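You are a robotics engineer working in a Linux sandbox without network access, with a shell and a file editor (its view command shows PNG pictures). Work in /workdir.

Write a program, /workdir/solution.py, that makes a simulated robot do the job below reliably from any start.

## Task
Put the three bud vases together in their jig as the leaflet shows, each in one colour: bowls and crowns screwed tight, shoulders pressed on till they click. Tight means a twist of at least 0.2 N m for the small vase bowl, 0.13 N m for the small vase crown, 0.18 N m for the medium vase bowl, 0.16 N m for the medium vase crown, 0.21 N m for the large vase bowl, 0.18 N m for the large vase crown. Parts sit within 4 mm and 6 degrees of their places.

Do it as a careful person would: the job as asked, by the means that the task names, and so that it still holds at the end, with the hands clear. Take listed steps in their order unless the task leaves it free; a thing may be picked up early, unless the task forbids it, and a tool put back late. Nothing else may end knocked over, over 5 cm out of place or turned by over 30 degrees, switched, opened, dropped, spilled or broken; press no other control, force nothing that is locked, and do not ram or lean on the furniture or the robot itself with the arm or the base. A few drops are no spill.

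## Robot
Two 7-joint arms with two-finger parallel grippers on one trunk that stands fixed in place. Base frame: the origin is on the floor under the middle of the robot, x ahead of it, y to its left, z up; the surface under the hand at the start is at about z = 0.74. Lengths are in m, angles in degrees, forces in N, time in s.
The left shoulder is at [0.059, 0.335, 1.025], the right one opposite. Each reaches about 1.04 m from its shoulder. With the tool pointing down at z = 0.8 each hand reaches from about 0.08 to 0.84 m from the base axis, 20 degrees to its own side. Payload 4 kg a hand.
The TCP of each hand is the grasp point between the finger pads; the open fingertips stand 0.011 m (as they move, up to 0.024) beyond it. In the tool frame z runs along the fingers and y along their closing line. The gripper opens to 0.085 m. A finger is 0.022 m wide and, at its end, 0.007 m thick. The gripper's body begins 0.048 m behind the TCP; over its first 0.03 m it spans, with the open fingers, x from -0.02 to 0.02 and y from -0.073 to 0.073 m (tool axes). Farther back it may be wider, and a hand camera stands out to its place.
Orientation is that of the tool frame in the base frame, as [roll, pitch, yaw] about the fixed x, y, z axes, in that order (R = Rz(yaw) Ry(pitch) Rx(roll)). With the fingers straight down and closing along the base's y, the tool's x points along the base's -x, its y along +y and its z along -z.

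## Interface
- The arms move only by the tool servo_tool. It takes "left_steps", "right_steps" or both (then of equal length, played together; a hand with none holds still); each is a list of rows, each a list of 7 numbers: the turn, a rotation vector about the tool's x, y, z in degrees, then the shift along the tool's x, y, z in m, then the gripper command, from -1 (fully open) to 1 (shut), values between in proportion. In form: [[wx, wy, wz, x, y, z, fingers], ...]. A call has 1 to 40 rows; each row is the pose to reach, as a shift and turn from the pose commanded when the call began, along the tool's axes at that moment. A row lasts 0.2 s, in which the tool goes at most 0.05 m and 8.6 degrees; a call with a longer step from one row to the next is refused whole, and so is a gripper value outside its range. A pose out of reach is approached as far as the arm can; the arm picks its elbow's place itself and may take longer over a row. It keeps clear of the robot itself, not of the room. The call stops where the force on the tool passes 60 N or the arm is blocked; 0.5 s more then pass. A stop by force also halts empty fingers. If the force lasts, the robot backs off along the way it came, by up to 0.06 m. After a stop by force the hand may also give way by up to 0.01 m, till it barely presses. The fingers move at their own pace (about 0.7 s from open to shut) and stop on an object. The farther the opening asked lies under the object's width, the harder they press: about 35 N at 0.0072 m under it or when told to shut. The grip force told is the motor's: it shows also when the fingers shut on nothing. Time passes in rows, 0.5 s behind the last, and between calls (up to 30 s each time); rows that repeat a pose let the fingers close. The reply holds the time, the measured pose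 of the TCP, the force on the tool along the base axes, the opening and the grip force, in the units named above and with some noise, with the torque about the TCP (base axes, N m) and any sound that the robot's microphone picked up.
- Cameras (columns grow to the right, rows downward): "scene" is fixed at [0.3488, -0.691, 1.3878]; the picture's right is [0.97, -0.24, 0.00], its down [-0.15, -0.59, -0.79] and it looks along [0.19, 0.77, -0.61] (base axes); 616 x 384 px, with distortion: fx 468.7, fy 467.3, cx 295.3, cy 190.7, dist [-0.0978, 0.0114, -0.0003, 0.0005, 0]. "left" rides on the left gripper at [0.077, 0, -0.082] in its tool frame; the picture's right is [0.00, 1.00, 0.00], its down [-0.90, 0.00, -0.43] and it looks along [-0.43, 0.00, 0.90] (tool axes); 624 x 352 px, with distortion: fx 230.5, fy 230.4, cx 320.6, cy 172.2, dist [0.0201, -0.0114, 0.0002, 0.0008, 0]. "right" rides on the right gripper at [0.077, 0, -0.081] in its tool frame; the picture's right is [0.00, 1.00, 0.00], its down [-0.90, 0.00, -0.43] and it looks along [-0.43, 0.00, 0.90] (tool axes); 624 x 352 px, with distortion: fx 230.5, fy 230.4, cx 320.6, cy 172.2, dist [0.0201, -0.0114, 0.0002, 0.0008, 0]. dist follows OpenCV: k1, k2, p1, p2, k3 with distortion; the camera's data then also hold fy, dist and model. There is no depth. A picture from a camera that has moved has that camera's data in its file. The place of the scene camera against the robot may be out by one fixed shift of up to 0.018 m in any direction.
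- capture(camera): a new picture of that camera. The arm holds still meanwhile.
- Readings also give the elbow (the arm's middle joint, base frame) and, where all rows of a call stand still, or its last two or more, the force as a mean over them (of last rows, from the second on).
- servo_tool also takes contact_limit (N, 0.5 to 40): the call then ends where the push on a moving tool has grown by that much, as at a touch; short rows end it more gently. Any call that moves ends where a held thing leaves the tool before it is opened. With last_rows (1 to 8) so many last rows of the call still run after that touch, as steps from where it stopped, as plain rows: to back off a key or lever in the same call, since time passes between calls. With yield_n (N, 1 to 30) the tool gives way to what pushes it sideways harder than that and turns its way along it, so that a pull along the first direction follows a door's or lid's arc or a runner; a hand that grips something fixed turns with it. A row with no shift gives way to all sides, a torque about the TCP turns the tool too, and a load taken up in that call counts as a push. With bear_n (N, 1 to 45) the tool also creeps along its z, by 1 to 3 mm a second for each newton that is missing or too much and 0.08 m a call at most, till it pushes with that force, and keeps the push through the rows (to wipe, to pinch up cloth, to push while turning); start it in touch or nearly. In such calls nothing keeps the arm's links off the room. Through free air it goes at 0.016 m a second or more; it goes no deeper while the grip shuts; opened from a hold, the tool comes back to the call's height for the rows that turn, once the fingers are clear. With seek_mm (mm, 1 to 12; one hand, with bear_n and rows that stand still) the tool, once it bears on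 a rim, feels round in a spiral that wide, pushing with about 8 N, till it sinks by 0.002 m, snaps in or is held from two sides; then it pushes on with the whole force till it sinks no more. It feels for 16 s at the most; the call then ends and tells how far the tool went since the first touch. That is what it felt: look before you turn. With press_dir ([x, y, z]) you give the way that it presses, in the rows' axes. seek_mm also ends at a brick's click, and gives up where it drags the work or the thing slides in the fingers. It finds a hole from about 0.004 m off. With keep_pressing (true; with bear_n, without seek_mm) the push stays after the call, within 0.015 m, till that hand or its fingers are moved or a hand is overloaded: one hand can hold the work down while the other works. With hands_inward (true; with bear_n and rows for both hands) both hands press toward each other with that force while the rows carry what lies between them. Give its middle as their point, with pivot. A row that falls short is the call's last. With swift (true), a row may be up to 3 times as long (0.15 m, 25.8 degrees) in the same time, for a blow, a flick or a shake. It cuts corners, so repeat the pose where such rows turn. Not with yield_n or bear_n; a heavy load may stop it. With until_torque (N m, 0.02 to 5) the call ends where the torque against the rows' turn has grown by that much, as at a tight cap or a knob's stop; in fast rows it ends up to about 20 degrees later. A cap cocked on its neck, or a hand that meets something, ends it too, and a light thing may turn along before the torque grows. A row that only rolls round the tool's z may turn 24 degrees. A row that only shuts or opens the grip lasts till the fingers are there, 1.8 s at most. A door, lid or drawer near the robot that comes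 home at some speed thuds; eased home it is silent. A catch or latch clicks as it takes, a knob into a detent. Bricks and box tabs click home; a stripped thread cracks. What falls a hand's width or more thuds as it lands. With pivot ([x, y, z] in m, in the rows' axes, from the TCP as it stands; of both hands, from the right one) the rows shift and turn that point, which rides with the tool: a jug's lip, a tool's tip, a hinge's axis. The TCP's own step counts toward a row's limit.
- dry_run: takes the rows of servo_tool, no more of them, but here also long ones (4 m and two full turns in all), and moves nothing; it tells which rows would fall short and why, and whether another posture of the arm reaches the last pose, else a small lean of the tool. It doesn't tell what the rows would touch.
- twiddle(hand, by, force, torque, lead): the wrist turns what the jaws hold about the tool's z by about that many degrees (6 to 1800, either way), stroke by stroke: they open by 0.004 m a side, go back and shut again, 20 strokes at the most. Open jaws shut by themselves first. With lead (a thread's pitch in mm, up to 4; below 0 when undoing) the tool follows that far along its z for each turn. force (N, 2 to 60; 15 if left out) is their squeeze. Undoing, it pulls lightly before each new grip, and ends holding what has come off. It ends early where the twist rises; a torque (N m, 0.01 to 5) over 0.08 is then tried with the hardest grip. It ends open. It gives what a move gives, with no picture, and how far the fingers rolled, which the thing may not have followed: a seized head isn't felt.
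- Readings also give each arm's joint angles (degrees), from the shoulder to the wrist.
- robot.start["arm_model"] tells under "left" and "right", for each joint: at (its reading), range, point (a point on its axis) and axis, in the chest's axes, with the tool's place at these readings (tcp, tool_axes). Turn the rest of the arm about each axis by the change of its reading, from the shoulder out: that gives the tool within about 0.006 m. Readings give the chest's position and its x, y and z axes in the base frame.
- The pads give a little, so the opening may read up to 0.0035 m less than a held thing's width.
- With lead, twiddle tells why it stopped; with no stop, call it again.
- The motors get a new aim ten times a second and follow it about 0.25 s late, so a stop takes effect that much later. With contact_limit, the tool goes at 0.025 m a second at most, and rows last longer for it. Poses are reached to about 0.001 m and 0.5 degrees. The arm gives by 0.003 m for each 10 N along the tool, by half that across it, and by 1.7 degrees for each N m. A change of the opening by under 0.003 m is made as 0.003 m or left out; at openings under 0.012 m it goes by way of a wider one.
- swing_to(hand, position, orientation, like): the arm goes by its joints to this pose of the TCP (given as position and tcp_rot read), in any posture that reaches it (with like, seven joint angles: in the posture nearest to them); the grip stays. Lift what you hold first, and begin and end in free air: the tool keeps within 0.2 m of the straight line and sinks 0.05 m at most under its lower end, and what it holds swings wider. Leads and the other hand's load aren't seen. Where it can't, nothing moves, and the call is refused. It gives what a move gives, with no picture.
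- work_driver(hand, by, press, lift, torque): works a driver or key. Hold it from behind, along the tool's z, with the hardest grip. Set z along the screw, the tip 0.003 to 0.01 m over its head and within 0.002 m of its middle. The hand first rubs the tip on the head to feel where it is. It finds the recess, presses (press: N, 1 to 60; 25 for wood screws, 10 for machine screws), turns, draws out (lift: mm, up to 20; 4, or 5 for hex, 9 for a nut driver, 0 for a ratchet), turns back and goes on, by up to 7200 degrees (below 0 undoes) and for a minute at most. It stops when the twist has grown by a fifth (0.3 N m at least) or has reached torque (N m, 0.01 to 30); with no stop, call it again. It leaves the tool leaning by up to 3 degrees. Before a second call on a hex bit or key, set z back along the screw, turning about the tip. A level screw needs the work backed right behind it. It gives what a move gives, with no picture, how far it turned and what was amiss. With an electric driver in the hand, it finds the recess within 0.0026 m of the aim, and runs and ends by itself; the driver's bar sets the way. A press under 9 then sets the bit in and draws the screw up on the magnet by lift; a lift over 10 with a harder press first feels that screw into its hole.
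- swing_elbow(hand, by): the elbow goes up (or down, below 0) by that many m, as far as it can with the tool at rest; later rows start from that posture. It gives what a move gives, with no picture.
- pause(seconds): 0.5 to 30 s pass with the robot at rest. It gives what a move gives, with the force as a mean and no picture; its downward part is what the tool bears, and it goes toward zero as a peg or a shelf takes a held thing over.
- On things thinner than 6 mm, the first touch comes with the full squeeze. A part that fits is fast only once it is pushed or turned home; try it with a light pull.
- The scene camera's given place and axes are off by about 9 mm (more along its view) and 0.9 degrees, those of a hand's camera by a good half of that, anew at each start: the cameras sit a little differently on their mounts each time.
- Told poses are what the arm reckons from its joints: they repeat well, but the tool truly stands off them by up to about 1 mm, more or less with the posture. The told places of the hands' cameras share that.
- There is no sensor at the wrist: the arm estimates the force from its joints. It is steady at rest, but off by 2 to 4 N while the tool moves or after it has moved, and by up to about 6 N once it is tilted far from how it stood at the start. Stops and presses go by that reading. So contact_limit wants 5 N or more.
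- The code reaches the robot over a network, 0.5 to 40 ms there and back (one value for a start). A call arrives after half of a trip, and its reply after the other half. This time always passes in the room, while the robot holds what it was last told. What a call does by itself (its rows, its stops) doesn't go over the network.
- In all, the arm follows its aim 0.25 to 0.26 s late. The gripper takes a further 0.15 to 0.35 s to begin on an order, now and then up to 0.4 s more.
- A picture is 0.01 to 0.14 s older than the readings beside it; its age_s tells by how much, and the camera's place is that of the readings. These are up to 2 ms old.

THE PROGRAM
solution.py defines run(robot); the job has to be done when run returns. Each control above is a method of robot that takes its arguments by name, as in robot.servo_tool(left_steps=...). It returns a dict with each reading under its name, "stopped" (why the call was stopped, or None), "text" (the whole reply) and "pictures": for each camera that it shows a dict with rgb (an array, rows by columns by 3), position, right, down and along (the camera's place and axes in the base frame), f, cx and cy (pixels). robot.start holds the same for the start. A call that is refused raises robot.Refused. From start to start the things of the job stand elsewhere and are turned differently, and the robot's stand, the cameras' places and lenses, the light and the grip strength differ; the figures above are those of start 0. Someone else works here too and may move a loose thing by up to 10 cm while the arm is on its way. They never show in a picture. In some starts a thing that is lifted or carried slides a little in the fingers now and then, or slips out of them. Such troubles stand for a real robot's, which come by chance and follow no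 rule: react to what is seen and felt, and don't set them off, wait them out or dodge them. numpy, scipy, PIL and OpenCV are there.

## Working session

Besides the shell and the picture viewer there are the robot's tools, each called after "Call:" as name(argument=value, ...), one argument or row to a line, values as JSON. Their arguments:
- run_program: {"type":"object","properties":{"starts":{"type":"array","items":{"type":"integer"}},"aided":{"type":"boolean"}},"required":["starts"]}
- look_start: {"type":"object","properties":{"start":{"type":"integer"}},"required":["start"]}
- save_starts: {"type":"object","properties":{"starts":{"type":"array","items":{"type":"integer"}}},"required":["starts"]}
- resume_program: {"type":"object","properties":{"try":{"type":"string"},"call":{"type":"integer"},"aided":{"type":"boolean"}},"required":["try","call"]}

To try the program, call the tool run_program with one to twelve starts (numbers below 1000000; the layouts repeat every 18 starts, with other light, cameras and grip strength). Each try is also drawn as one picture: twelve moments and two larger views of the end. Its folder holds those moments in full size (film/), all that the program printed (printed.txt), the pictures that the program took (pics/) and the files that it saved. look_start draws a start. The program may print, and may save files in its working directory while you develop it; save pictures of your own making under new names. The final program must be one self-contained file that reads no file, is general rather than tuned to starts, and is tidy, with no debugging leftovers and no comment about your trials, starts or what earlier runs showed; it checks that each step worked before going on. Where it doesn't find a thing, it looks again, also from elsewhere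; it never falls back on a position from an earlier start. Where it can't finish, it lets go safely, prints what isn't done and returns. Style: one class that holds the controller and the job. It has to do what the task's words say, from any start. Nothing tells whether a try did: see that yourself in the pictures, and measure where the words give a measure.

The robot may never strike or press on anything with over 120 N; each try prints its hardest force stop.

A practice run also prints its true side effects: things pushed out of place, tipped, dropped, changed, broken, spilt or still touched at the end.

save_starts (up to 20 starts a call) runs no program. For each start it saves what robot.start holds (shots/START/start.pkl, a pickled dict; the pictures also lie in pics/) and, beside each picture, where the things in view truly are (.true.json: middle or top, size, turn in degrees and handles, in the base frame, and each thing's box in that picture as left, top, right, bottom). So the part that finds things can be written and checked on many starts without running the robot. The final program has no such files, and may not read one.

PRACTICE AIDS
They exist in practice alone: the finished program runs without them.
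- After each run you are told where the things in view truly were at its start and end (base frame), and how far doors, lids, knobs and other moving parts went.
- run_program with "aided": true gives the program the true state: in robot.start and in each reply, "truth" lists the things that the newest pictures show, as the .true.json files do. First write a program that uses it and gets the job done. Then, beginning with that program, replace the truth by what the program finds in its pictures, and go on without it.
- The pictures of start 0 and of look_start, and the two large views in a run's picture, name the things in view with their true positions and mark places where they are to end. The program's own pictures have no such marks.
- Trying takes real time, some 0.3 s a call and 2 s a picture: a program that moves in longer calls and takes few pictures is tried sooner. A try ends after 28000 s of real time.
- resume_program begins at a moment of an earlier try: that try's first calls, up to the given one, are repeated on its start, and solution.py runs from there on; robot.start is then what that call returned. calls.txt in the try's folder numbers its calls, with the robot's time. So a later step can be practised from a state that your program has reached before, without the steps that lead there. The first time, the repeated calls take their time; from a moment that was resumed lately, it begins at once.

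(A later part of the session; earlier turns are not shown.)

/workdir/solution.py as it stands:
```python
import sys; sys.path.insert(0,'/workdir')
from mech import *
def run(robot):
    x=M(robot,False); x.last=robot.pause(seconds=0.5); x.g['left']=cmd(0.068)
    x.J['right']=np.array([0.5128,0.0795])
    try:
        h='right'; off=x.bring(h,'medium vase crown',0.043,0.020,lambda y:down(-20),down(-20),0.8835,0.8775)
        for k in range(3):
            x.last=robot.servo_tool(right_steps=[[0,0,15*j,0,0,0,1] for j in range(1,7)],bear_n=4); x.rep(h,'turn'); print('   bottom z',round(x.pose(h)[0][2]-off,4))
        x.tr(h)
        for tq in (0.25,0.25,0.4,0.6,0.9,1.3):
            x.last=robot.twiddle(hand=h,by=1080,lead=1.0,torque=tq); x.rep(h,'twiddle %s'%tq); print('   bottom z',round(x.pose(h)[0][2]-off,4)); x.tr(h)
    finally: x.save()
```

```bash
cd /workdir
mkdir -p src && cat > src/a_head.py <<'E'
"""Puts three brass bud vases together in their wooden jig, in the order of the leaflet.

The hand cameras are calibrated on the jig's coloured dots.  The parts are found by fitting their
outlines and colour bands to pictures.  A part that is out of easy reach or does not stand upright is
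first set down afresh; then it is taken from straight above, joined, and checked.
"""
import re
from types import SimpleNamespace

import cv2
import numpy as np
from scipy import ndimage
from scipy.optimize import least_squares, linear_sum_assignment
from scipy.spatial.transform import Rotation

MM = 0.001
TABLE = 0.74
SIDE = {"left": 1, "right": -1}
SIZES = ("small", "medium", "large")                      # red, green, blue
KINDS = ("foot", "stem", "bowl", "shoulder", "crown")     # the leaflet's order

# The jig, in its own frame: y runs from the blue pocket to the red one.
JIG_HALF = np.array([0.05, 0.15])
JIG_TOP, POCKET_FLOOR, POCKET_PITCH, DOT_RADIUS = 0.016, 0.010, 0.1, 0.012

# Outlines as (height, radius) in mm; the colour band lies between the two heights given last.
OUTLINES = {
    "foot": (
        ([(11, 18.8), (13.5, 18), (18, 15), (23.3, 10.5), (29, 7.2), (29, 2.5), (55, 2.5)], (13.5, 18)),
        ([(11, 22), (12.7, 21.5), (19.4, 17.3), (27, 11), (32.5, 7.8), (32.5, 3), (61, 3)], (12.7, 19.4)),
        ([(11, 25), (12, 24.7), (18.7, 22), (29, 13), (35.7, 8.8), (35.7, 4), (68, 4)], (12, 18.7))),
    "stem": (
        ([(0, 7), (3.3, 5.5), (6.8, 9.3), (9.6, 9.8), (12.4, 9.3), (15.9, 5.5), (19.2, 7)], (6.8, 12.4)),
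        ([(0, 7.5), (3.9, 6.1), (8.2, 10.1), (11.4, 10.5), (14.6, 10.1), (18.9, 6.1), (22.8, 7.5)], (8.2, 14.6)),
        ([(0, 8.4), (4.5, 7.1), (9.6, 11.1), (13, 11.5), (16.4, 11.1), (21.5, 7.1), (26, 8.4)], (9.6, 16.4))),
    "bowl": (
        ([(0, 9.3), (2.5, 9.3), (10, 15.5), (19.5, 20.7), (26.5, 22), (29.5, 22), (29.5, 20), (34, 19.8)], (19.5, 26.5)),
        ([(0, 10.2), (2.5, 10.2), (11, 17.3), (22, 24), (30, 26), (33.8, 26), (33.8, 24), (38.3, 23.8)], (22, 30)),
        ([(0, 12), (2.5, 12), (12.5, 20.3), (25, 27.7), (34.5, 30), (38.3, 30), (38.3, 28), (42.8, 27.8)], (25, 34.5))),
    "shoulder": (
        ([(0, 22.4), (4.5, 22.3), (12.5, 20.5), (21, 15), (27, 9.8), (33, 8), (33, 6), (39, 6)], (4.5, 12.5)),
        ([(0, 26.3), (5.5, 26.2), (14, 24.3), (22.5, 18.5), (31, 11.6), (38, 9.4), (38, 7), (44, 7)], (5.5, 14)),
        ([(0, 30.2), (6, 30.1), (16.5, 27.8), (26, 21.5), (35, 13.3), (42.3, 11), (42.3, 8), (48.3, 8)], (6, 16.5))),
    "crown": (
        ([(0, 9.6), (5.5, 9.6), (9.5, 6.7), (17, 10), (23, 13.5), (26.5, 18.3), (27, 18.3)], (0, 5.5)),
        ([(0, 10.5), (5.5, 10.5), (10, 8), (19, 12), (25.5, 16), (29.5, 21.5), (30, 21.5)], (0, 5.5)),
        ([(0, 11.5), (5.5, 11.5), (10.5, 9), (21, 13.8), (29, 18.6), (33.5, 25), (34, 25)], (0, 5.5))),
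}
HEX_FLATS, HEX_HEIGHT = (0.043, 0.050, 0.057), 0.011

DOWN = np.diag([-1.0, 1.0, -1.0])     # the tool's axes with the fingers down and the camera toward the robot
WRIST = 0.3095                        # from the TCP back to the wrist's middle
OPEN = 0.085


def frame(position=(0, 0, 0), turn=(0, 0, 0)):
    """A 4 x 4 pose from a position and a rotation vector in degrees."""
    pose = np.eye(4)
    pose[:3, :3] = cv2.Rodrigues(np.radians(np.array(turn, float)))[0]
    pose[:3, 3] = position
    return pose


def turn_of(pose):
    """A pose's rotation vector in degrees."""
    return Rotation.from_matrix(pose[:3, :3]).as_rotvec(degrees=True)


def apply(pose, points):
    return np.asarray(points) @ pose[:3, :3].T + pose[:3, 3]


def shifted(pose, shift):
    return frame(shift) @ pose


def tilt_of(pose):
    """How far a part's axis is from upright, in degrees."""
    return np.degrees(np.arccos(np.clip(pose[2, 2], -1, 1)))


def tool_pose(position, yaw, lean=(0, 0)):
    """The tool turned by yaw about the vertical and then leaned about a level axis."""
    pose = frame(position, [*lean, 0]) @ frame(turn=[0, 0, yaw])
    pose[:3, :3] = pose[:3, :3] @ DOWN
    return pose


def tool_coordinates(hand, pose):
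    """The inverse of tool_pose as [x, y, z, yaw, lean x, lean y], the yaw within this wrist's range."""
    axis = np.cross([0, 0, -1], pose[:3, 2])
    lean = axis / max(np.linalg.norm(axis), 1e-9) * np.degrees(np.arccos(np.clip(-pose[2, 2], -1, 1)))
    level = frame(turn=-lean)[:3, :3] @ pose[:3, :3] @ DOWN
    yaw = SIDE[hand] * np.degrees(np.arctan2(level[1, 0], level[0, 0]))
    return np.r_[pose[:3, 3], SIDE[hand] * ((yaw + 30) % 360 - 30), lean[:2]]


def tip_reach(width):
    """How far the fingertips stand beyond the TCP at this opening."""
    return -0.029 + 0.053 * np.sqrt(1 - ((width / 2 - 0.005) / 0.057) ** 2)


def gripper_boxes(width):
    """The fingers and their links as (low corner, high corner) in the tool's frame."""
    tip, half = tip_reach(width), width / 2
    boxes = [([-0.011, half, tip - 0.038], [0.011, half + 0.008, tip]),
             ([-0.012, half + 0.005, tip - 0.040], [0.012, half + 0.015, tip - 0.006]),
             ([-0.016, half - 0.002, tip - 0.060], [0.016, half + 0.032, tip - 0.036]),
             ([-0.020, 0, -0.078], [0.020, 0.073, -0.048])]
    boxes = np.array(boxes)
    return np.concatenate([boxes, boxes * [1, -1, 1]])


def box_points(box, step):
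    """A lattice of points that fills a box."""
    ticks = [np.linspace(a, b, int(np.ceil(abs(b - a) / step)) + 1) for a, b in zip(*box)]
    return np.stack(np.meshgrid(*ticks), -1).reshape(-1, 3)


def circle(count):
    angle = np.linspace(0, 2 * np.pi, count, endpoint=False)
    return np.c_[np.cos(angle), np.sin(angle), np.zeros(count)]


def disc(radius):
    return cv2.getStructuringElement(cv2.MORPH_ELLIPSE, (2 * radius + 1, 2 * radius + 1))


def sample(image, pixels):
    pixels = np.asarray(pixels, np.float32)
    return cv2.remap(image, pixels[..., 0], pixels[..., 1], cv2.INTER_LINEAR, borderMode=cv2.BORDER_CONSTANT)


E
cat > src/b_move.py <<'E'
class VaseAssembler:
    """The robot's controller and the job."""

    def __init__(self, robot):
        self.robot = robot
        self.reading = robot.start
        self.shoulder = {hand: np.array(robot.start["chest position"]) + robot.start["arm_model"][hand]["point"][1]
                         for hand in SIDE}
        self.opening = {hand: OPEN for hand in SIDE}
        self.mount = {hand: np.eye(4) for hand in SIDE}     # correction of the camera's told pose
        self.jig = {}                                       # the jig's pose as each hand measures it

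    # ------------------------------------------------------------------ moving

    def tool(self, hand):
        pose = frame(self.reading[hand + "_position"])
        pose[:3, :3] = Rotation.from_euler("xyz", self.reading[hand + "_tcp_rot"], degrees=True).as_matrix()
        return pose

    def width(self, hand):
        return self.reading[hand + "_gripper_width"]

    def rows(self, hand, poses):
        back, fingers = np.linalg.inv(self.tool(hand)), 1 - 2 * self.opening[hand] / OPEN
        return [[*map(float, turn_of(back @ pose)), *map(float, (back @ pose)[:3, 3]), fingers] for pose in poses]

    def servo(self, hand, poses, **options):
        """One call of the arm; returns why it stopped early, or None."""
        self.reading = self.robot.servo_tool(**{hand + "_steps": self.rows(hand, poses)}, **options)
        return self.reading["stopped"]

    def between(self, hand, poses, step, swing=8.0):
        """The way along these poses in small steps, without its first pose."""
        way = []
        for start, end in zip(poses, poses[1:]):
            a, b = tool_coordinates(hand, start), tool_coordinates(hand, end)
            turn = abs(b[3] - a[3]) + np.linalg.norm(b[4:] - a[4:])
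            count = int(np.ceil(max(np.linalg.norm(b[:3] - a[:3]) / step, turn / swing, 1e-3)))
            way += [tool_pose(c[:3], c[3], c[4:]) for c in np.linspace(a, b, count + 1)[1:]]
        return way

    def move(self, hand, *poses, step=0.04, rest=2):
        """Move through free air by way of these poses, and come to rest."""
        way = self.between(hand, [self.tool(hand), *poses], step) + [poses[-1]] * rest
        for first in range(0, len(way), 40):
            stopped = self.servo(hand, way[first:first + 40])
            if stopped:
                raise RuntimeError(stopped)

    def stretch(self, hand, pose):
        """The distance from the shoulder to the wrist at this pose of the tool."""
        return np.linalg.norm(apply(pose, [0, 0, -WRIST]) - self.shoulder[hand])

    def within_reach(self, hand, pose, limit):
        """This pose, drawn level toward the shoulder as far as needed."""
        inward = (self.shoulder[hand] - apply(pose, [0, 0, -WRIST])) * [1, 1, 0]
        while self.stretch(hand, pose) > limit:
            pose = shifted(pose, inward * 0.01)
        return pose

    def rest_pose(self, hand):
        return tool_pose([0.36, 0.40 * SIDE[hand], TABLE + 0.27], 30 * SIDE[hand])

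E
cat > src/c_jig.py <<'E'
    # ------------------------------------------------------------------ pictures

    def look(self, hand):
        return self.make_view(hand, self.robot.capture(camera=hand)["pictures"][hand])

    def make_view(self, hand, picture):
        """A picture with its camera, balanced so that the table is a neutral grey."""
        rgb = picture["rgb"].astype(np.float32)
        upper = rgb[:200:3, ::3].reshape(-1, 3)
        high = upper.max(1)
        grey = np.median(upper[(np.ptp(upper, axis=1) < 0.27 * high) & (high < 165)], axis=0)
        told = frame(picture["position"])
        told[:3, :3] = Rotation.from_matrix(np.c_[picture["right"], picture["down"], picture["along"]]).as_matrix()
        view = SimpleNamespace(hand=hand, rgb=rgb * (grey.mean() / grey), grey=grey.mean(), told=told, lens=picture,
                               tool=self.tool(hand), width=self.width(hand))
        self.orient(view)
        return view

    def orient(self, view):
        """Give a view its calibrated camera, and mark the pixels that the gripper leaves free."""
        view.camera = view.told @ self.mount[view.hand]
        view.free = np.ones(view.rgb.shape[:2], np.uint8)
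        for box in gripper_boxes(view.width):
            corners = self.project(view, apply(view.tool, box_points(box, 1)))
            cv2.fillConvexPoly(view.free, cv2.convexHull(np.int32(corners)), 0)
        view.free = cv2.erode(view.free, disc(4), borderValue=0)

    @staticmethod
    def project(view, points, camera=None):
        camera = view.camera if camera is None else camera
        local = (points - camera[:3, 3]) @ camera[:3, :3]
        x, y = (local[..., i] / np.maximum(local[..., 2], 1e-3) for i in (0, 1))
        k1, k2, p1, p2, k3 = view.lens.get("dist", np.zeros(5))
        r = np.minimum(x * x + y * y, 3)
        gain = 1 + r * (k1 + r * (k2 + r * k3))
        u = x * gain + 2 * p1 * x * y + p2 * (r + 2 * np.minimum(x * x, 3))
        v = y * gain + 2 * p2 * x * y + p1 * (r + 2 * np.minimum(y * y, 3))
        return np.stack([view.lens["cx"] + view.lens["f"] * u,
                         view.lens["cy"] + view.lens.get("fy", view.lens["f"]) * v], -1)

    # ------------------------------------------------------------------ the jig and the cameras' mounts

    @staticmethod
    def dot(size):
        return np.array([0, (1 - size) * POCKET_PITCH, POCKET_FLOOR])

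    def spot_jig(self, view):
        """The jig's rough pose from one picture, or None: a wooden oblong with its three dots in a row."""
        cell = 0.003
        x, y = np.meshgrid(np.arange(0.2, 1.0, cell), np.arange(-0.6, 0.6, cell), indexing="ij")
        pixels = self.project(view, np.dstack([x, y, 0 * x + TABLE + JIG_TOP]))
        r, g, b = np.moveaxis(sample(view.rgb, pixels) + 1, 2, 0)
        seen = sample(view.free, pixels) > 0
        wood = np.float32(seen & (r > 1.15 * g) & (g > 1.1 * b) & (g - b < 1.2 * (r - g)))
        bare = np.float32(seen & (np.ptp([r, g, b], axis=0) < 0.2 * r))
        blue = np.float32(seen & (b > 1.2 * r))
        offsets = np.dstack(np.meshgrid(*[np.arange(-60, 61) * cell] * 2, indexing="ij"))
        best = (0, None)
        for yaw in range(0, 360, 4):
            local = offsets @ frame(turn=[0, 0, yaw])[:2, :2]
            beyond = (abs(local) - JIG_HALF).max(2)
            board, rim = np.float32(beyond < 0), np.float32((beyond > 0) & (beyond < 0.02))
            end = np.float32(np.linalg.norm(local - self.dot(2)[:2], axis=2) < 0.02)
            score = sum(cv2.filter2D(image, -1, kernel, borderType=cv2.BORDER_CONSTANT) for image, kernel in (
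                (wood - bare, (board - rim) / board.sum()), (blue, 0.2 * end / end.sum())))
            at = np.unravel_index(score.argmax(), score.shape)
            if score[at] > best[0]:
                best = (score[at], frame([x[at], y[at], TABLE], [0, 0, yaw]))
        return best[1] if best[0] > 0.9 else None

    def dot_edges(self, view, jig, size):
        """Pixels on the edge of one pocket's dot, with their normals; None if it is not seen whole."""
        cell, ring = 0.001, circle(36)
        offsets = np.dstack(np.meshgrid(*[np.arange(-34, 35) * cell] * 2, [0], indexing="ij")).reshape(69, 69, 3)
        centre = apply(jig, self.dot(size))
        pixels = self.project(view, centre + offsets)
        colour, seen = sample(view.rgb, pixels) + 1, sample(view.free, pixels) > 0
        if seen.mean() < 0.5:
            return None
        colour /= np.linalg.norm(colour, axis=2, keepdims=True)
        unlike = np.float32(np.linalg.norm(colour - np.median(colour[seen], axis=0), axis=2) > 0.15)
        radius = np.linalg.norm(offsets[17:-17, 17:-17], axis=2)
        shape = np.float32(radius < DOT_RADIUS) - np.float32((radius > DOT_RADIUS) & (radius < 0.017))
        score = cv2.matchTemplate(unlike, shape, cv2.TM_CCORR) / (shape > 0).sum()
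        if score.max() < 0.65:
            return None
        centre = centre + offsets[17:-17, 17:-17][np.unravel_index(score.argmax(), score.shape)]
        if not sample(view.free, self.project(view, centre + ring[None] * DOT_RADIUS)).all():
            return None
        outline = self.project(view, centre + ring * DOT_RADIUS)
        normals = self.project(view, centre + ring * DOT_RADIUS * 1.01) - outline
        normals /= np.linalg.norm(normals, axis=1, keepdims=True)
        steps = np.arange(-4.5, 4.6, 0.25)
        strips = sample(view.rgb, outline[:, None] + normals[:, None] * steps[:, None])
        change, steps = np.linalg.norm(strips[:, 8:] - strips[:, :-8], axis=2), steps[4:-4]
        weight = np.clip(change - 0.6 * change.max(1, keepdims=True), 1e-6, None)
        weight *= abs(steps - steps[change.argmax(1)][:, None]) < 1.6
        return outline + normals * ((weight * steps).sum(1) / weight.sum(1))[:, None], normals

    def solve_mount(self, hand, views, jig):
        """Fit the camera's mount and the jig's pose to the dots; returns whether they agree well."""
        found = [(view, size, self.dot_edges(view, jig, size)) for view in views for size in range(3)]
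        found = [(view, size, *edges) for view, size, edges in found if edges]
        if len(found) < 8:
            return False

        def unpack(p):
            return frame(p[:3] * MM, p[3:6]), shifted(jig @ frame(turn=[0, 0, p[8]]), [p[6] * MM, p[7] * MM, 0])

        def misses(p):
            mount, pose = unpack(p)
            rim = circle(36) * (DOT_RADIUS + p[9] * MM)
            return np.array([((self.project(view, apply(pose, self.dot(size)) + rim, view.told @ mount) - edge)
                              * normals).sum(1) for view, size, edge, normals in found])

        loose = np.array([6, 6, 6, 0.7, 0.7, 0.7, 30, 30, 10, 0.5])
        p = np.zeros(10)
        for scale in (3, 0.4):
            p = least_squares(lambda q: np.r_[misses(q).ravel(), q / loose], p, loss="soft_l1", f_scale=scale).x
        self.mount[hand], self.jig[hand] = unpack(p)
        for view in views:
            self.orient(view)
        return (np.median(abs(misses(p)), axis=1) < 0.5).sum() >= 8

    def find_jig(self):
        """The jig's rough pose, from the first pictures or else from further ones."""
        for hand in SIDE:
            jig = self.spot_jig(self.make_view(hand, self.robot.start["pictures"][hand]))
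            if jig is not None:
                return jig
        for hand, side in SIDE.items():
            for x, y in ((0.45, 0.05), (0.58, 0.05), (0.45, 0.3)):
                self.move(hand, tool_pose([x, y * side, TABLE + 0.3], 10 * side))
                jig = self.spot_jig(self.look(hand))
                if jig is not None:
                    return jig
            self.move(hand, self.rest_pose(hand))
        raise RuntimeError("the jig was not found")

    def calibrate(self, hand, jig):
        """Look at the jig from all round until the camera's mount is known; returns the views."""
        views = []
        for yaw, height in ((20, 0.20), (20, 0.11), (110, 0.17), (190, 0.11), (270, 0.17),
                            (200, 0.20), (150, 0.13), (70, 0.14), (30, 0.16)):
            pose = tool_pose(jig[:3, 3] + [0, 0, height], yaw * SIDE[hand]) @ frame([-0.02, 0, 0])
            self.move(hand, self.within_reach(hand, pose, 0.68), rest=3)
            views.append(self.look(hand))
            if len(views) >= 5 and self.solve_mount(hand, views, jig):
                return views
        raise RuntimeError(f"the {hand} camera could not be calibrated")

E
cat > build.py <<'E'
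import glob
open('vase.py','w').write(''.join(open(f).read() for f in sorted(glob.glob('src/*.py'))))
E
python3 build.py && cat > t_jig.py <<'E'
import pickle,time,vase,numpy as np
from types import SimpleNamespace as NS
np.set_printoptions(precision=3,suppress=True)
for i in range(18):
    d=pickle.load(open(f'shots/{i}/start.pkl','rb')); a=vase.VaseAssembler(NS(start=d)); t=time.time(); o=[]
    for h in('left','right'):
        j=a.spot_jig(a.make_view(h,d['pictures'][h])); o.append(None if j is None else (j[:2,3],round(vase.turn_of(j)[2])))
    print(i,o,round(time.time()-t,1))
E
python3 t_jig.py
```

```text
0 [(array([0.509, 0.078]), 0), (array([0.512, 0.072]), 0)] 1.4
1 [(array([ 0.551, -0.021]), 0), (array([ 0.551, -0.024]), 0)] 1.4
2 [(array([ 0.56 , -0.033]), 0), (array([ 0.566, -0.021]), 0)] 1.4
3 [(array([0.509, 0.042]), 0), (array([0.506, 0.042]), 0)] 1.4
4 [(array([ 0.566, -0.042]), 0), (array([ 0.563, -0.006]), 0)] 1.4
5 [(array([0.617, 0.081]), 0), (array([0.608, 0.084]), 0)] 1.3
6 [(array([ 0.608, -0.075]), 0), (array([ 0.605, -0.084]), 0)] 1.3
7 [(array([ 0.563, -0.033]), 0), (array([ 0.557, -0.03 ]), 0)] 1.3
8 [(array([ 0.611, -0.081]), 0), (array([ 0.623, -0.078]), -4)] 1.4
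9 [(array([ 0.563, -0.024]), 0), (array([ 0.566, -0.012]), 0)] 1.4
10 [(array([ 0.611, -0.069]), 0), (array([ 0.605, -0.078]), 0)] 1.4
11 [(array([0.569, 0.024]), 0), (array([0.56 , 0.036]), 0)] 1.4
12 [(array([0.557, 0.084]), 0), (array([0.551, 0.081]), 0)] 1.4
13 [(array([ 0.557, -0.123]), 0), (array([ 0.554, -0.117]), 0)] 1.4
14 [(array([ 0.554, -0.096]), 0), (array([ 0.557, -0.129]), 0)] 1.4
15 [(array([ 0.605, -0.015]), 0), (array([ 0.605, -0.027]), 0)] 1.4
16 [(array([ 0.557, -0.006]), 0), (array([ 0.56 , -0.018]), 0)] 1.4
17 [(array([ 0.512, -0.072]), 0), (array([ 0.524, -0.075]), 0)] 1.4
```

```bash
cd /workdir; ls; wc -l src/*.py
```

```text
__pycache__
build.py
cal0.pkl
cal1.py
mech.py
pics
runs
shots
side.py
solution.py
src
start0
stats.py
stats2.py
t_jig.py
v
vase.py
vlib.py
xlib.py
  133 src/a_head.py
   63 src/b_move.py
  151 src/c_jig.py
  347 total
```

```bash
cd /workdir; cat src/a_head.py src/b_move.py src/c_jig.py; cat build.py
```

```text
"""Puts three brass bud vases together in their wooden jig, in the order of the leaflet.

The hand cameras are calibrated on the jig's coloured dots.  The parts are found by fitting their
outlines and colour bands to pictures.  A part that is out of easy reach or does not stand upright is
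first set down afresh; then it is taken from straight above, joined, and checked.
"""
import re
from types import SimpleNamespace

import cv2
import numpy as np
from scipy import ndimage
from scipy.optimize import least_squares, linear_sum_assignment
from scipy.spatial.transform import Rotation

MM = 0.001
TABLE = 0.74
SIDE = {"left": 1, "right": -1}
SIZES = ("small", "medium", "large")                      # red, green, blue
KINDS = ("foot", "stem", "bowl", "shoulder", "crown")     # the leaflet's order

# The jig, in its own frame: y runs from the blue pocket to the red one.
JIG_HALF = np.array([0.05, 0.15])
JIG_TOP, POCKET_FLOOR, POCKET_PITCH, DOT_RADIUS = 0.016, 0.010, 0.1, 0.012

# Outlines as (height, radius) in mm; the colour band lies between the two heights given last.
OUTLINES = {
    "foot": (
        ([(11, 18.8), (13.5, 18), (18, 15), (23.3, 10.5), (29, 7.2), (29, 2.5), (55, 2.5)], (13.5, 18)),
        ([(11, 22), (12.7, 21.5), (19.4, 17.3), (27, 11), (32.5, 7.8), (32.5, 3), (61, 3)], (12.7, 19.4)),
        ([(11, 25), (12, 24.7), (18.7, 22), (29, 13), (35.7, 8.8), (35.7, 4), (68, 4)], (12, 18.7))),
    "stem": (
        ([(0, 7), (3.3, 5.5), (6.8, 9.3), (9.6, 9.8), (12.4, 9.3), (15.9, 5.5), (19.2, 7)], (6.8, 12.4)),
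        ([(0, 7.5), (3.9, 6.1), (8.2, 10.1), (11.4, 10.5), (14.6, 10.1), (18.9, 6.1), (22.8, 7.5)], (8.2, 14.6)),
        ([(0, 8.4), (4.5, 7.1), (9.6, 11.1), (13, 11.5), (16.4, 11.1), (21.5, 7.1), (26, 8.4)], (9.6, 16.4))),
    "bowl": (
        ([(0, 9.3), (2.5, 9.3), (10, 15.5), (19.5, 20.7), (26.5, 22), (29.5, 22), (29.5, 20), (34, 19.8)], (19.5, 26.5)),
        ([(0, 10.2), (2.5, 10.2), (11, 17.3), (22, 24), (30, 26), (33.8, 26), (33.8, 24), (38.3, 23.8)], (22, 30)),
        ([(0, 12), (2.5, 12), (12.5, 20.3), (25, 27.7), (34.5, 30), (38.3, 30), (38.3, 28), (42.8, 27.8)], (25, 34.5))),
    "shoulder": (
        ([(0, 22.4), (4.5, 22.3), (12.5, 20.5), (21, 15), (27, 9.8), (33, 8), (33, 6), (39, 6)], (4.5, 12.5)),
        ([(0, 26.3), (5.5, 26.2), (14, 24.3), (22.5, 18.5), (31, 11.6), (38, 9.4), (38, 7), (44, 7)], (5.5, 14)),
        ([(0, 30.2), (6, 30.1), (16.5, 27.8), (26, 21.5), (35, 13.3), (42.3, 11), (42.3, 8), (48.3, 8)], (6, 16.5))),
    "crown": (
        ([(0, 9.6), (5.5, 9.6), (9.5, 6.7), (17, 10), (23, 13.5), (26.5, 18.3), (27, 18.3)], (0, 5.5)),
        ([(0, 10.5), (5.5, 10.5), (10, 8), (19, 12), (25.5, 16), (29.5, 21.5), (30, 21.5)], (0, 5.5)),
        ([(0, 11.5), (5.5, 11.5), (10.5, 9), (21, 13.8), (29, 18.6), (33.5, 25), (34, 25)], (0, 5.5))),
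}
HEX_FLATS, HEX_HEIGHT = (0.043, 0.050, 0.057), 0.011

DOWN = np.diag([-1.0, 1.0, -1.0])     # the tool's axes with the fingers down and the camera toward the robot
WRIST = 0.3095                        # from the TCP back to the wrist's middle
OPEN = 0.085


def frame(position=(0, 0, 0), turn=(0, 0, 0)):
    """A 4 x 4 pose from a position and a rotation vector in degrees."""
    pose = np.eye(4)
    pose[:3, :3] = cv2.Rodrigues(np.radians(np.array(turn, float)))[0]
    pose[:3, 3] = position
    return pose


def turn_of(pose):
    """A pose's rotation vector in degrees."""
    return Rotation.from_matrix(pose[:3, :3]).as_rotvec(degrees=True)


def apply(pose, points):
    return np.asarray(points) @ pose[:3, :3].T + pose[:3, 3]


def shifted(pose, shift):
    return frame(shift) @ pose


def tilt_of(pose):
    """How far a part's axis is from upright, in degrees."""
    return np.degrees(np.arccos(np.clip(pose[2, 2], -1, 1)))


def tool_pose(position, yaw, lean=(0, 0)):
    """The tool turned by yaw about the vertical and then leaned about a level axis."""
    pose = frame(position, [*lean, 0]) @ frame(turn=[0, 0, yaw])
    pose[:3, :3] = pose[:3, :3] @ DOWN
    return pose


def tool_coordinates(hand, pose):
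    """The inverse of tool_pose as [x, y, z, yaw, lean x, lean y], the yaw within this wrist's range."""
    axis = np.cross([0, 0, -1], pose[:3, 2])
    lean = axis / max(np.linalg.norm(axis), 1e-9) * np.degrees(np.arccos(np.clip(-pose[2, 2], -1, 1)))
    level = frame(turn=-lean)[:3, :3] @ pose[:3, :3] @ DOWN
    yaw = SIDE[hand] * np.degrees(np.arctan2(level[1, 0], level[0, 0]))
    return np.r_[pose[:3, 3], SIDE[hand] * ((yaw + 30) % 360 - 30), lean[:2]]


def tip_reach(width):
    """How far the fingertips stand beyond the TCP at this opening."""
    return -0.029 + 0.053 * np.sqrt(1 - ((width / 2 - 0.005) / 0.057) ** 2)


def gripper_boxes(width):
    """The fingers and their links as (low corner, high corner) in the tool's frame."""
    tip, half = tip_reach(width), width / 2
    boxes = [([-0.011, half, tip - 0.038], [0.011, half + 0.008, tip]),
             ([-0.012, half + 0.005, tip - 0.040], [0.012, half + 0.015, tip - 0.006]),
             ([-0.016, half - 0.002, tip - 0.060], [0.016, half + 0.032, tip - 0.036]),
             ([-0.020, 0, -0.078], [0.020, 0.073, -0.048])]
    boxes = np.array(boxes)
    return np.concatenate([boxes, boxes * [1, -1, 1]])


def box_points(box, step):
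    """A lattice of points that fills a box."""
    ticks = [np.linspace(a, b, int(np.ceil(abs(b - a) / step)) + 1) for a, b in zip(*box)]
    return np.stack(np.meshgrid(*ticks), -1).reshape(-1, 3)


def circle(count):
    angle = np.linspace(0, 2 * np.pi, count, endpoint=False)
    return np.c_[np.cos(angle), np.sin(angle), np.zeros(count)]


def disc(radius):
    return cv2.getStructuringElement(cv2.MORPH_ELLIPSE, (2 * radius + 1, 2 * radius + 1))


def sample(image, pixels):
    pixels = np.asarray(pixels, np.float32)
    return cv2.remap(image, pixels[..., 0], pixels[..., 1], cv2.INTER_LINEAR, borderMode=cv2.BORDER_CONSTANT)


class VaseAssembler:
    """The robot's controller and the job."""

    def __init__(self, robot):
        self.robot = robot
        self.reading = robot.start
        self.shoulder = {hand: np.array(robot.start["chest position"]) + robot.start["arm_model"][hand]["point"][1]
                         for hand in SIDE}
        self.opening = {hand: OPEN for hand in SIDE}
        self.mount = {hand: np.eye(4) for hand in SIDE}     # correction of the camera's told pose
        self.jig = {}                                       # the jig's pose as each hand measures it

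    # ------------------------------------------------------------------ moving

    def tool(self, hand):
        pose = frame(self.reading[hand + "_position"])
        pose[:3, :3] = Rotation.from_euler("xyz", self.reading[hand + "_tcp_rot"], degrees=True).as_matrix()
        return pose

    def width(self, hand):
        return self.reading[hand + "_gripper_width"]

    def rows(self, hand, poses):
        back, fingers = np.linalg.inv(self.tool(hand)), 1 - 2 * self.opening[hand] / OPEN
        return [[*map(float, turn_of(back @ pose)), *map(float, (back @ pose)[:3, 3]), fingers] for pose in poses]

    def servo(self, hand, poses, **options):
        """One call of the arm; returns why it stopped early, or None."""
        self.reading = self.robot.servo_tool(**{hand + "_steps": self.rows(hand, poses)}, **options)
        return self.reading["stopped"]

    def between(self, hand, poses, step, swing=8.0):
        """The way along these poses in small steps, without its first pose."""
        way = []
        for start, end in zip(poses, poses[1:]):
            a, b = tool_coordinates(hand, start), tool_coordinates(hand, end)
            turn = abs(b[3] - a[3]) + np.linalg.norm(b[4:] - a[4:])
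            count = int(np.ceil(max(np.linalg.norm(b[:3] - a[:3]) / step, turn / swing, 1e-3)))
            way += [tool_pose(c[:3], c[3], c[4:]) for c in np.linspace(a, b, count + 1)[1:]]
        return way

    def move(self, hand, *poses, step=0.04, rest=2):
        """Move through free air by way of these poses, and come to rest."""
        way = self.between(hand, [self.tool(hand), *poses], step) + [poses[-1]] * rest
        for first in range(0, len(way), 40):
            stopped = self.servo(hand, way[first:first + 40])
            if stopped:
                raise RuntimeError(stopped)

    def stretch(self, hand, pose):
        """The distance from the shoulder to the wrist at this pose of the tool."""
        return np.linalg.norm(apply(pose, [0, 0, -WRIST]) - self.shoulder[hand])

    def within_reach(self, hand, pose, limit):
        """This pose, drawn level toward the shoulder as far as needed."""
        inward = (self.shoulder[hand] - apply(pose, [0, 0, -WRIST])) * [1, 1, 0]
        while self.stretch(hand, pose) > limit:
            pose = shifted(pose, inward * 0.01)
        return pose

    def rest_pose(self, hand):
        return tool_pose([0.36, 0.40 * SIDE[hand], TABLE + 0.27], 30 * SIDE[hand])

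    # ------------------------------------------------------------------ pictures

    def look(self, hand):
        return self.make_view(hand, self.robot.capture(camera=hand)["pictures"][hand])

    def make_view(self, hand, picture):
        """A picture with its camera, balanced so that the table is a neutral grey."""
        rgb = picture["rgb"].astype(np.float32)
        upper = rgb[:200:3, ::3].reshape(-1, 3)
        high = upper.max(1)
        grey = np.median(upper[(np.ptp(upper, axis=1) < 0.27 * high) & (high < 165)], axis=0)
        told = frame(picture["position"])
        told[:3, :3] = Rotation.from_matrix(np.c_[picture["right"], picture["down"], picture["along"]]).as_matrix()
        view = SimpleNamespace(hand=hand, rgb=rgb * (grey.mean() / grey), grey=grey.mean(), told=told, lens=picture,
                               tool=self.tool(hand), width=self.width(hand))
        self.orient(view)
        return view

    def orient(self, view):
        """Give a view its calibrated camera, and mark the pixels that the gripper leaves free."""
        view.camera = view.told @ self.mount[view.hand]
        view.free = np.ones(view.rgb.shape[:2], np.uint8)
        for box in gripper_boxes(view.width):
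            corners = self.project(view, apply(view.tool, box_points(box, 1)))
            cv2.fillConvexPoly(view.free, cv2.convexHull(np.int32(corners)), 0)
        view.free = cv2.erode(view.free, disc(4), borderValue=0)

    @staticmethod
    def project(view, points, camera=None):
        camera = view.camera if camera is None else camera
        local = (points - camera[:3, 3]) @ camera[:3, :3]
        x, y = (local[..., i] / np.maximum(local[..., 2], 1e-3) for i in (0, 1))
        k1, k2, p1, p2, k3 = view.lens.get("dist", np.zeros(5))
        r = np.minimum(x * x + y * y, 3)
        gain = 1 + r * (k1 + r * (k2 + r * k3))
        u = x * gain + 2 * p1 * x * y + p2 * (r + 2 * np.minimum(x * x, 3))
        v = y * gain + 2 * p2 * x * y + p1 * (r + 2 * np.minimum(y * y, 3))
        return np.stack([view.lens["cx"] + view.lens["f"] * u,
                         view.lens["cy"] + view.lens.get("fy", view.lens["f"]) * v], -1)

    # ------------------------------------------------------------------ the jig and the cameras' mounts

    @staticmethod
    def dot(size):
        return np.array([0, (1 - size) * POCKET_PITCH, POCKET_FLOOR])

    def spot_jig(self, view):
        """The jig's rough pose from one picture, or None: a wooden oblong with its three dots in a row."""
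        cell = 0.003
        x, y = np.meshgrid(np.arange(0.2, 1.0, cell), np.arange(-0.6, 0.6, cell), indexing="ij")
        pixels = self.project(view, np.dstack([x, y, 0 * x + TABLE + JIG_TOP]))
        r, g, b = np.moveaxis(sample(view.rgb, pixels) + 1, 2, 0)
        seen = sample(view.free, pixels) > 0
        wood = np.float32(seen & (r > 1.15 * g) & (g > 1.1 * b) & (g - b < 1.2 * (r - g)))
        bare = np.float32(seen & (np.ptp([r, g, b], axis=0) < 0.2 * r))
        blue = np.float32(seen & (b > 1.2 * r))
        offsets = np.dstack(np.meshgrid(*[np.arange(-60, 61) * cell] * 2, indexing="ij"))
        best = (0, None)
        for yaw in range(0, 360, 4):
            local = offsets @ frame(turn=[0, 0, yaw])[:2, :2]
            beyond = (abs(local) - JIG_HALF).max(2)
            board, rim = np.float32(beyond < 0), np.float32((beyond > 0) & (beyond < 0.02))
            end = np.float32(np.linalg.norm(local - self.dot(2)[:2], axis=2) < 0.02)
            score = sum(cv2.filter2D(image, -1, kernel, borderType=cv2.BORDER_CONSTANT) for image, kernel in (
                (wood - bare, (board - rim) / board.sum()), (blue, 0.2 * end / end.sum())))
            at = np.unravel_index(score.argmax(), score.shape)
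            if score[at] > best[0]:
                best = (score[at], frame([x[at], y[at], TABLE], [0, 0, yaw]))
        return best[1] if best[0] > 0.9 else None

    def dot_edges(self, view, jig, size):
        """Pixels on the edge of one pocket's dot, with their normals; None if it is not seen whole."""
        cell, ring = 0.001, circle(36)
        offsets = np.dstack(np.meshgrid(*[np.arange(-34, 35) * cell] * 2, [0], indexing="ij")).reshape(69, 69, 3)
        centre = apply(jig, self.dot(size))
        pixels = self.project(view, centre + offsets)
        colour, seen = sample(view.rgb, pixels) + 1, sample(view.free, pixels) > 0
        if seen.mean() < 0.5:
            return None
        colour /= np.linalg.norm(colour, axis=2, keepdims=True)
        unlike = np.float32(np.linalg.norm(colour - np.median(colour[seen], axis=0), axis=2) > 0.15)
        radius = np.linalg.norm(offsets[17:-17, 17:-17], axis=2)
        shape = np.float32(radius < DOT_RADIUS) - np.float32((radius > DOT_RADIUS) & (radius < 0.017))
        score = cv2.matchTemplate(unlike, shape, cv2.TM_CCORR) / (shape > 0).sum()
        if score.max() < 0.65:
            return None
        centre = centre + offsets[17:-17, 17:-17][np.unravel_index(score.argmax(), score.shape)]
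        if not sample(view.free, self.project(view, centre + ring[None] * DOT_RADIUS)).all():
            return None
        outline = self.project(view, centre + ring * DOT_RADIUS)
        normals = self.project(view, centre + ring * DOT_RADIUS * 1.01) - outline
        normals /= np.linalg.norm(normals, axis=1, keepdims=True)
        steps = np.arange(-4.5, 4.6, 0.25)
        strips = sample(view.rgb, outline[:, None] + normals[:, None] * steps[:, None])
        change, steps = np.linalg.norm(strips[:, 8:] - strips[:, :-8], axis=2), steps[4:-4]
        weight = np.clip(change - 0.6 * change.max(1, keepdims=True), 1e-6, None)
        weight *= abs(steps - steps[change.argmax(1)][:, None]) < 1.6
        return outline + normals * ((weight * steps).sum(1) / weight.sum(1))[:, None], normals

    def solve_mount(self, hand, views, jig):
        """Fit the camera's mount and the jig's pose to the dots; returns whether they agree well."""
        found = [(view, size, self.dot_edges(view, jig, size)) for view in views for size in range(3)]
        found = [(view, size, *edges) for view, size, edges in found if edges]
        if len(found) < 8:
            return False

        def unpack(p):
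            return frame(p[:3] * MM, p[3:6]), shifted(jig @ frame(turn=[0, 0, p[8]]), [p[6] * MM, p[7] * MM, 0])

        def misses(p):
            mount, pose = unpack(p)
            rim = circle(36) * (DOT_RADIUS + p[9] * MM)
            return np.array([((self.project(view, apply(pose, self.dot(size)) + rim, view.told @ mount) - edge)
                              * normals).sum(1) for view, size, edge, normals in found])

        loose = np.array([6, 6, 6, 0.7, 0.7, 0.7, 30, 30, 10, 0.5])
        p = np.zeros(10)
        for scale in (3, 0.4):
            p = least_squares(lambda q: np.r_[misses(q).ravel(), q / loose], p, loss="soft_l1", f_scale=scale).x
        self.mount[hand], self.jig[hand] = unpack(p)
        for view in views:
            self.orient(view)
        return (np.median(abs(misses(p)), axis=1) < 0.5).sum() >= 8

    def find_jig(self):
        """The jig's rough pose, from the first pictures or else from further ones."""
        for hand in SIDE:
            jig = self.spot_jig(self.make_view(hand, self.robot.start["pictures"][hand]))
            if jig is not None:
                return jig
        for hand, side in SIDE.items():
            for x, y in ((0.45, 0.05), (0.58, 0.05), (0.45, 0.3)):
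                self.move(hand, tool_pose([x, y * side, TABLE + 0.3], 10 * side))
                jig = self.spot_jig(self.look(hand))
                if jig is not None:
                    return jig
            self.move(hand, self.rest_pose(hand))
        raise RuntimeError("the jig was not found")

    def calibrate(self, hand, jig):
        """Look at the jig from all round until the camera's mount is known; returns the views."""
        views = []
        for yaw, height in ((20, 0.20), (20, 0.11), (110, 0.17), (190, 0.11), (270, 0.17),
                            (200, 0.20), (150, 0.13), (70, 0.14), (30, 0.16)):
            pose = tool_pose(jig[:3, 3] + [0, 0, height], yaw * SIDE[hand]) @ frame([-0.02, 0, 0])
            self.move(hand, self.within_reach(hand, pose, 0.68), rest=3)
            views.append(self.look(hand))
            if len(views) >= 5 and self.solve_mount(hand, views, jig):
                return views
        raise RuntimeError(f"the {hand} camera could not be calibrated")

import glob
open('vase.py','w').write(''.join(open(f).read() for f in sorted(glob.glob('src/*.py'))))
```

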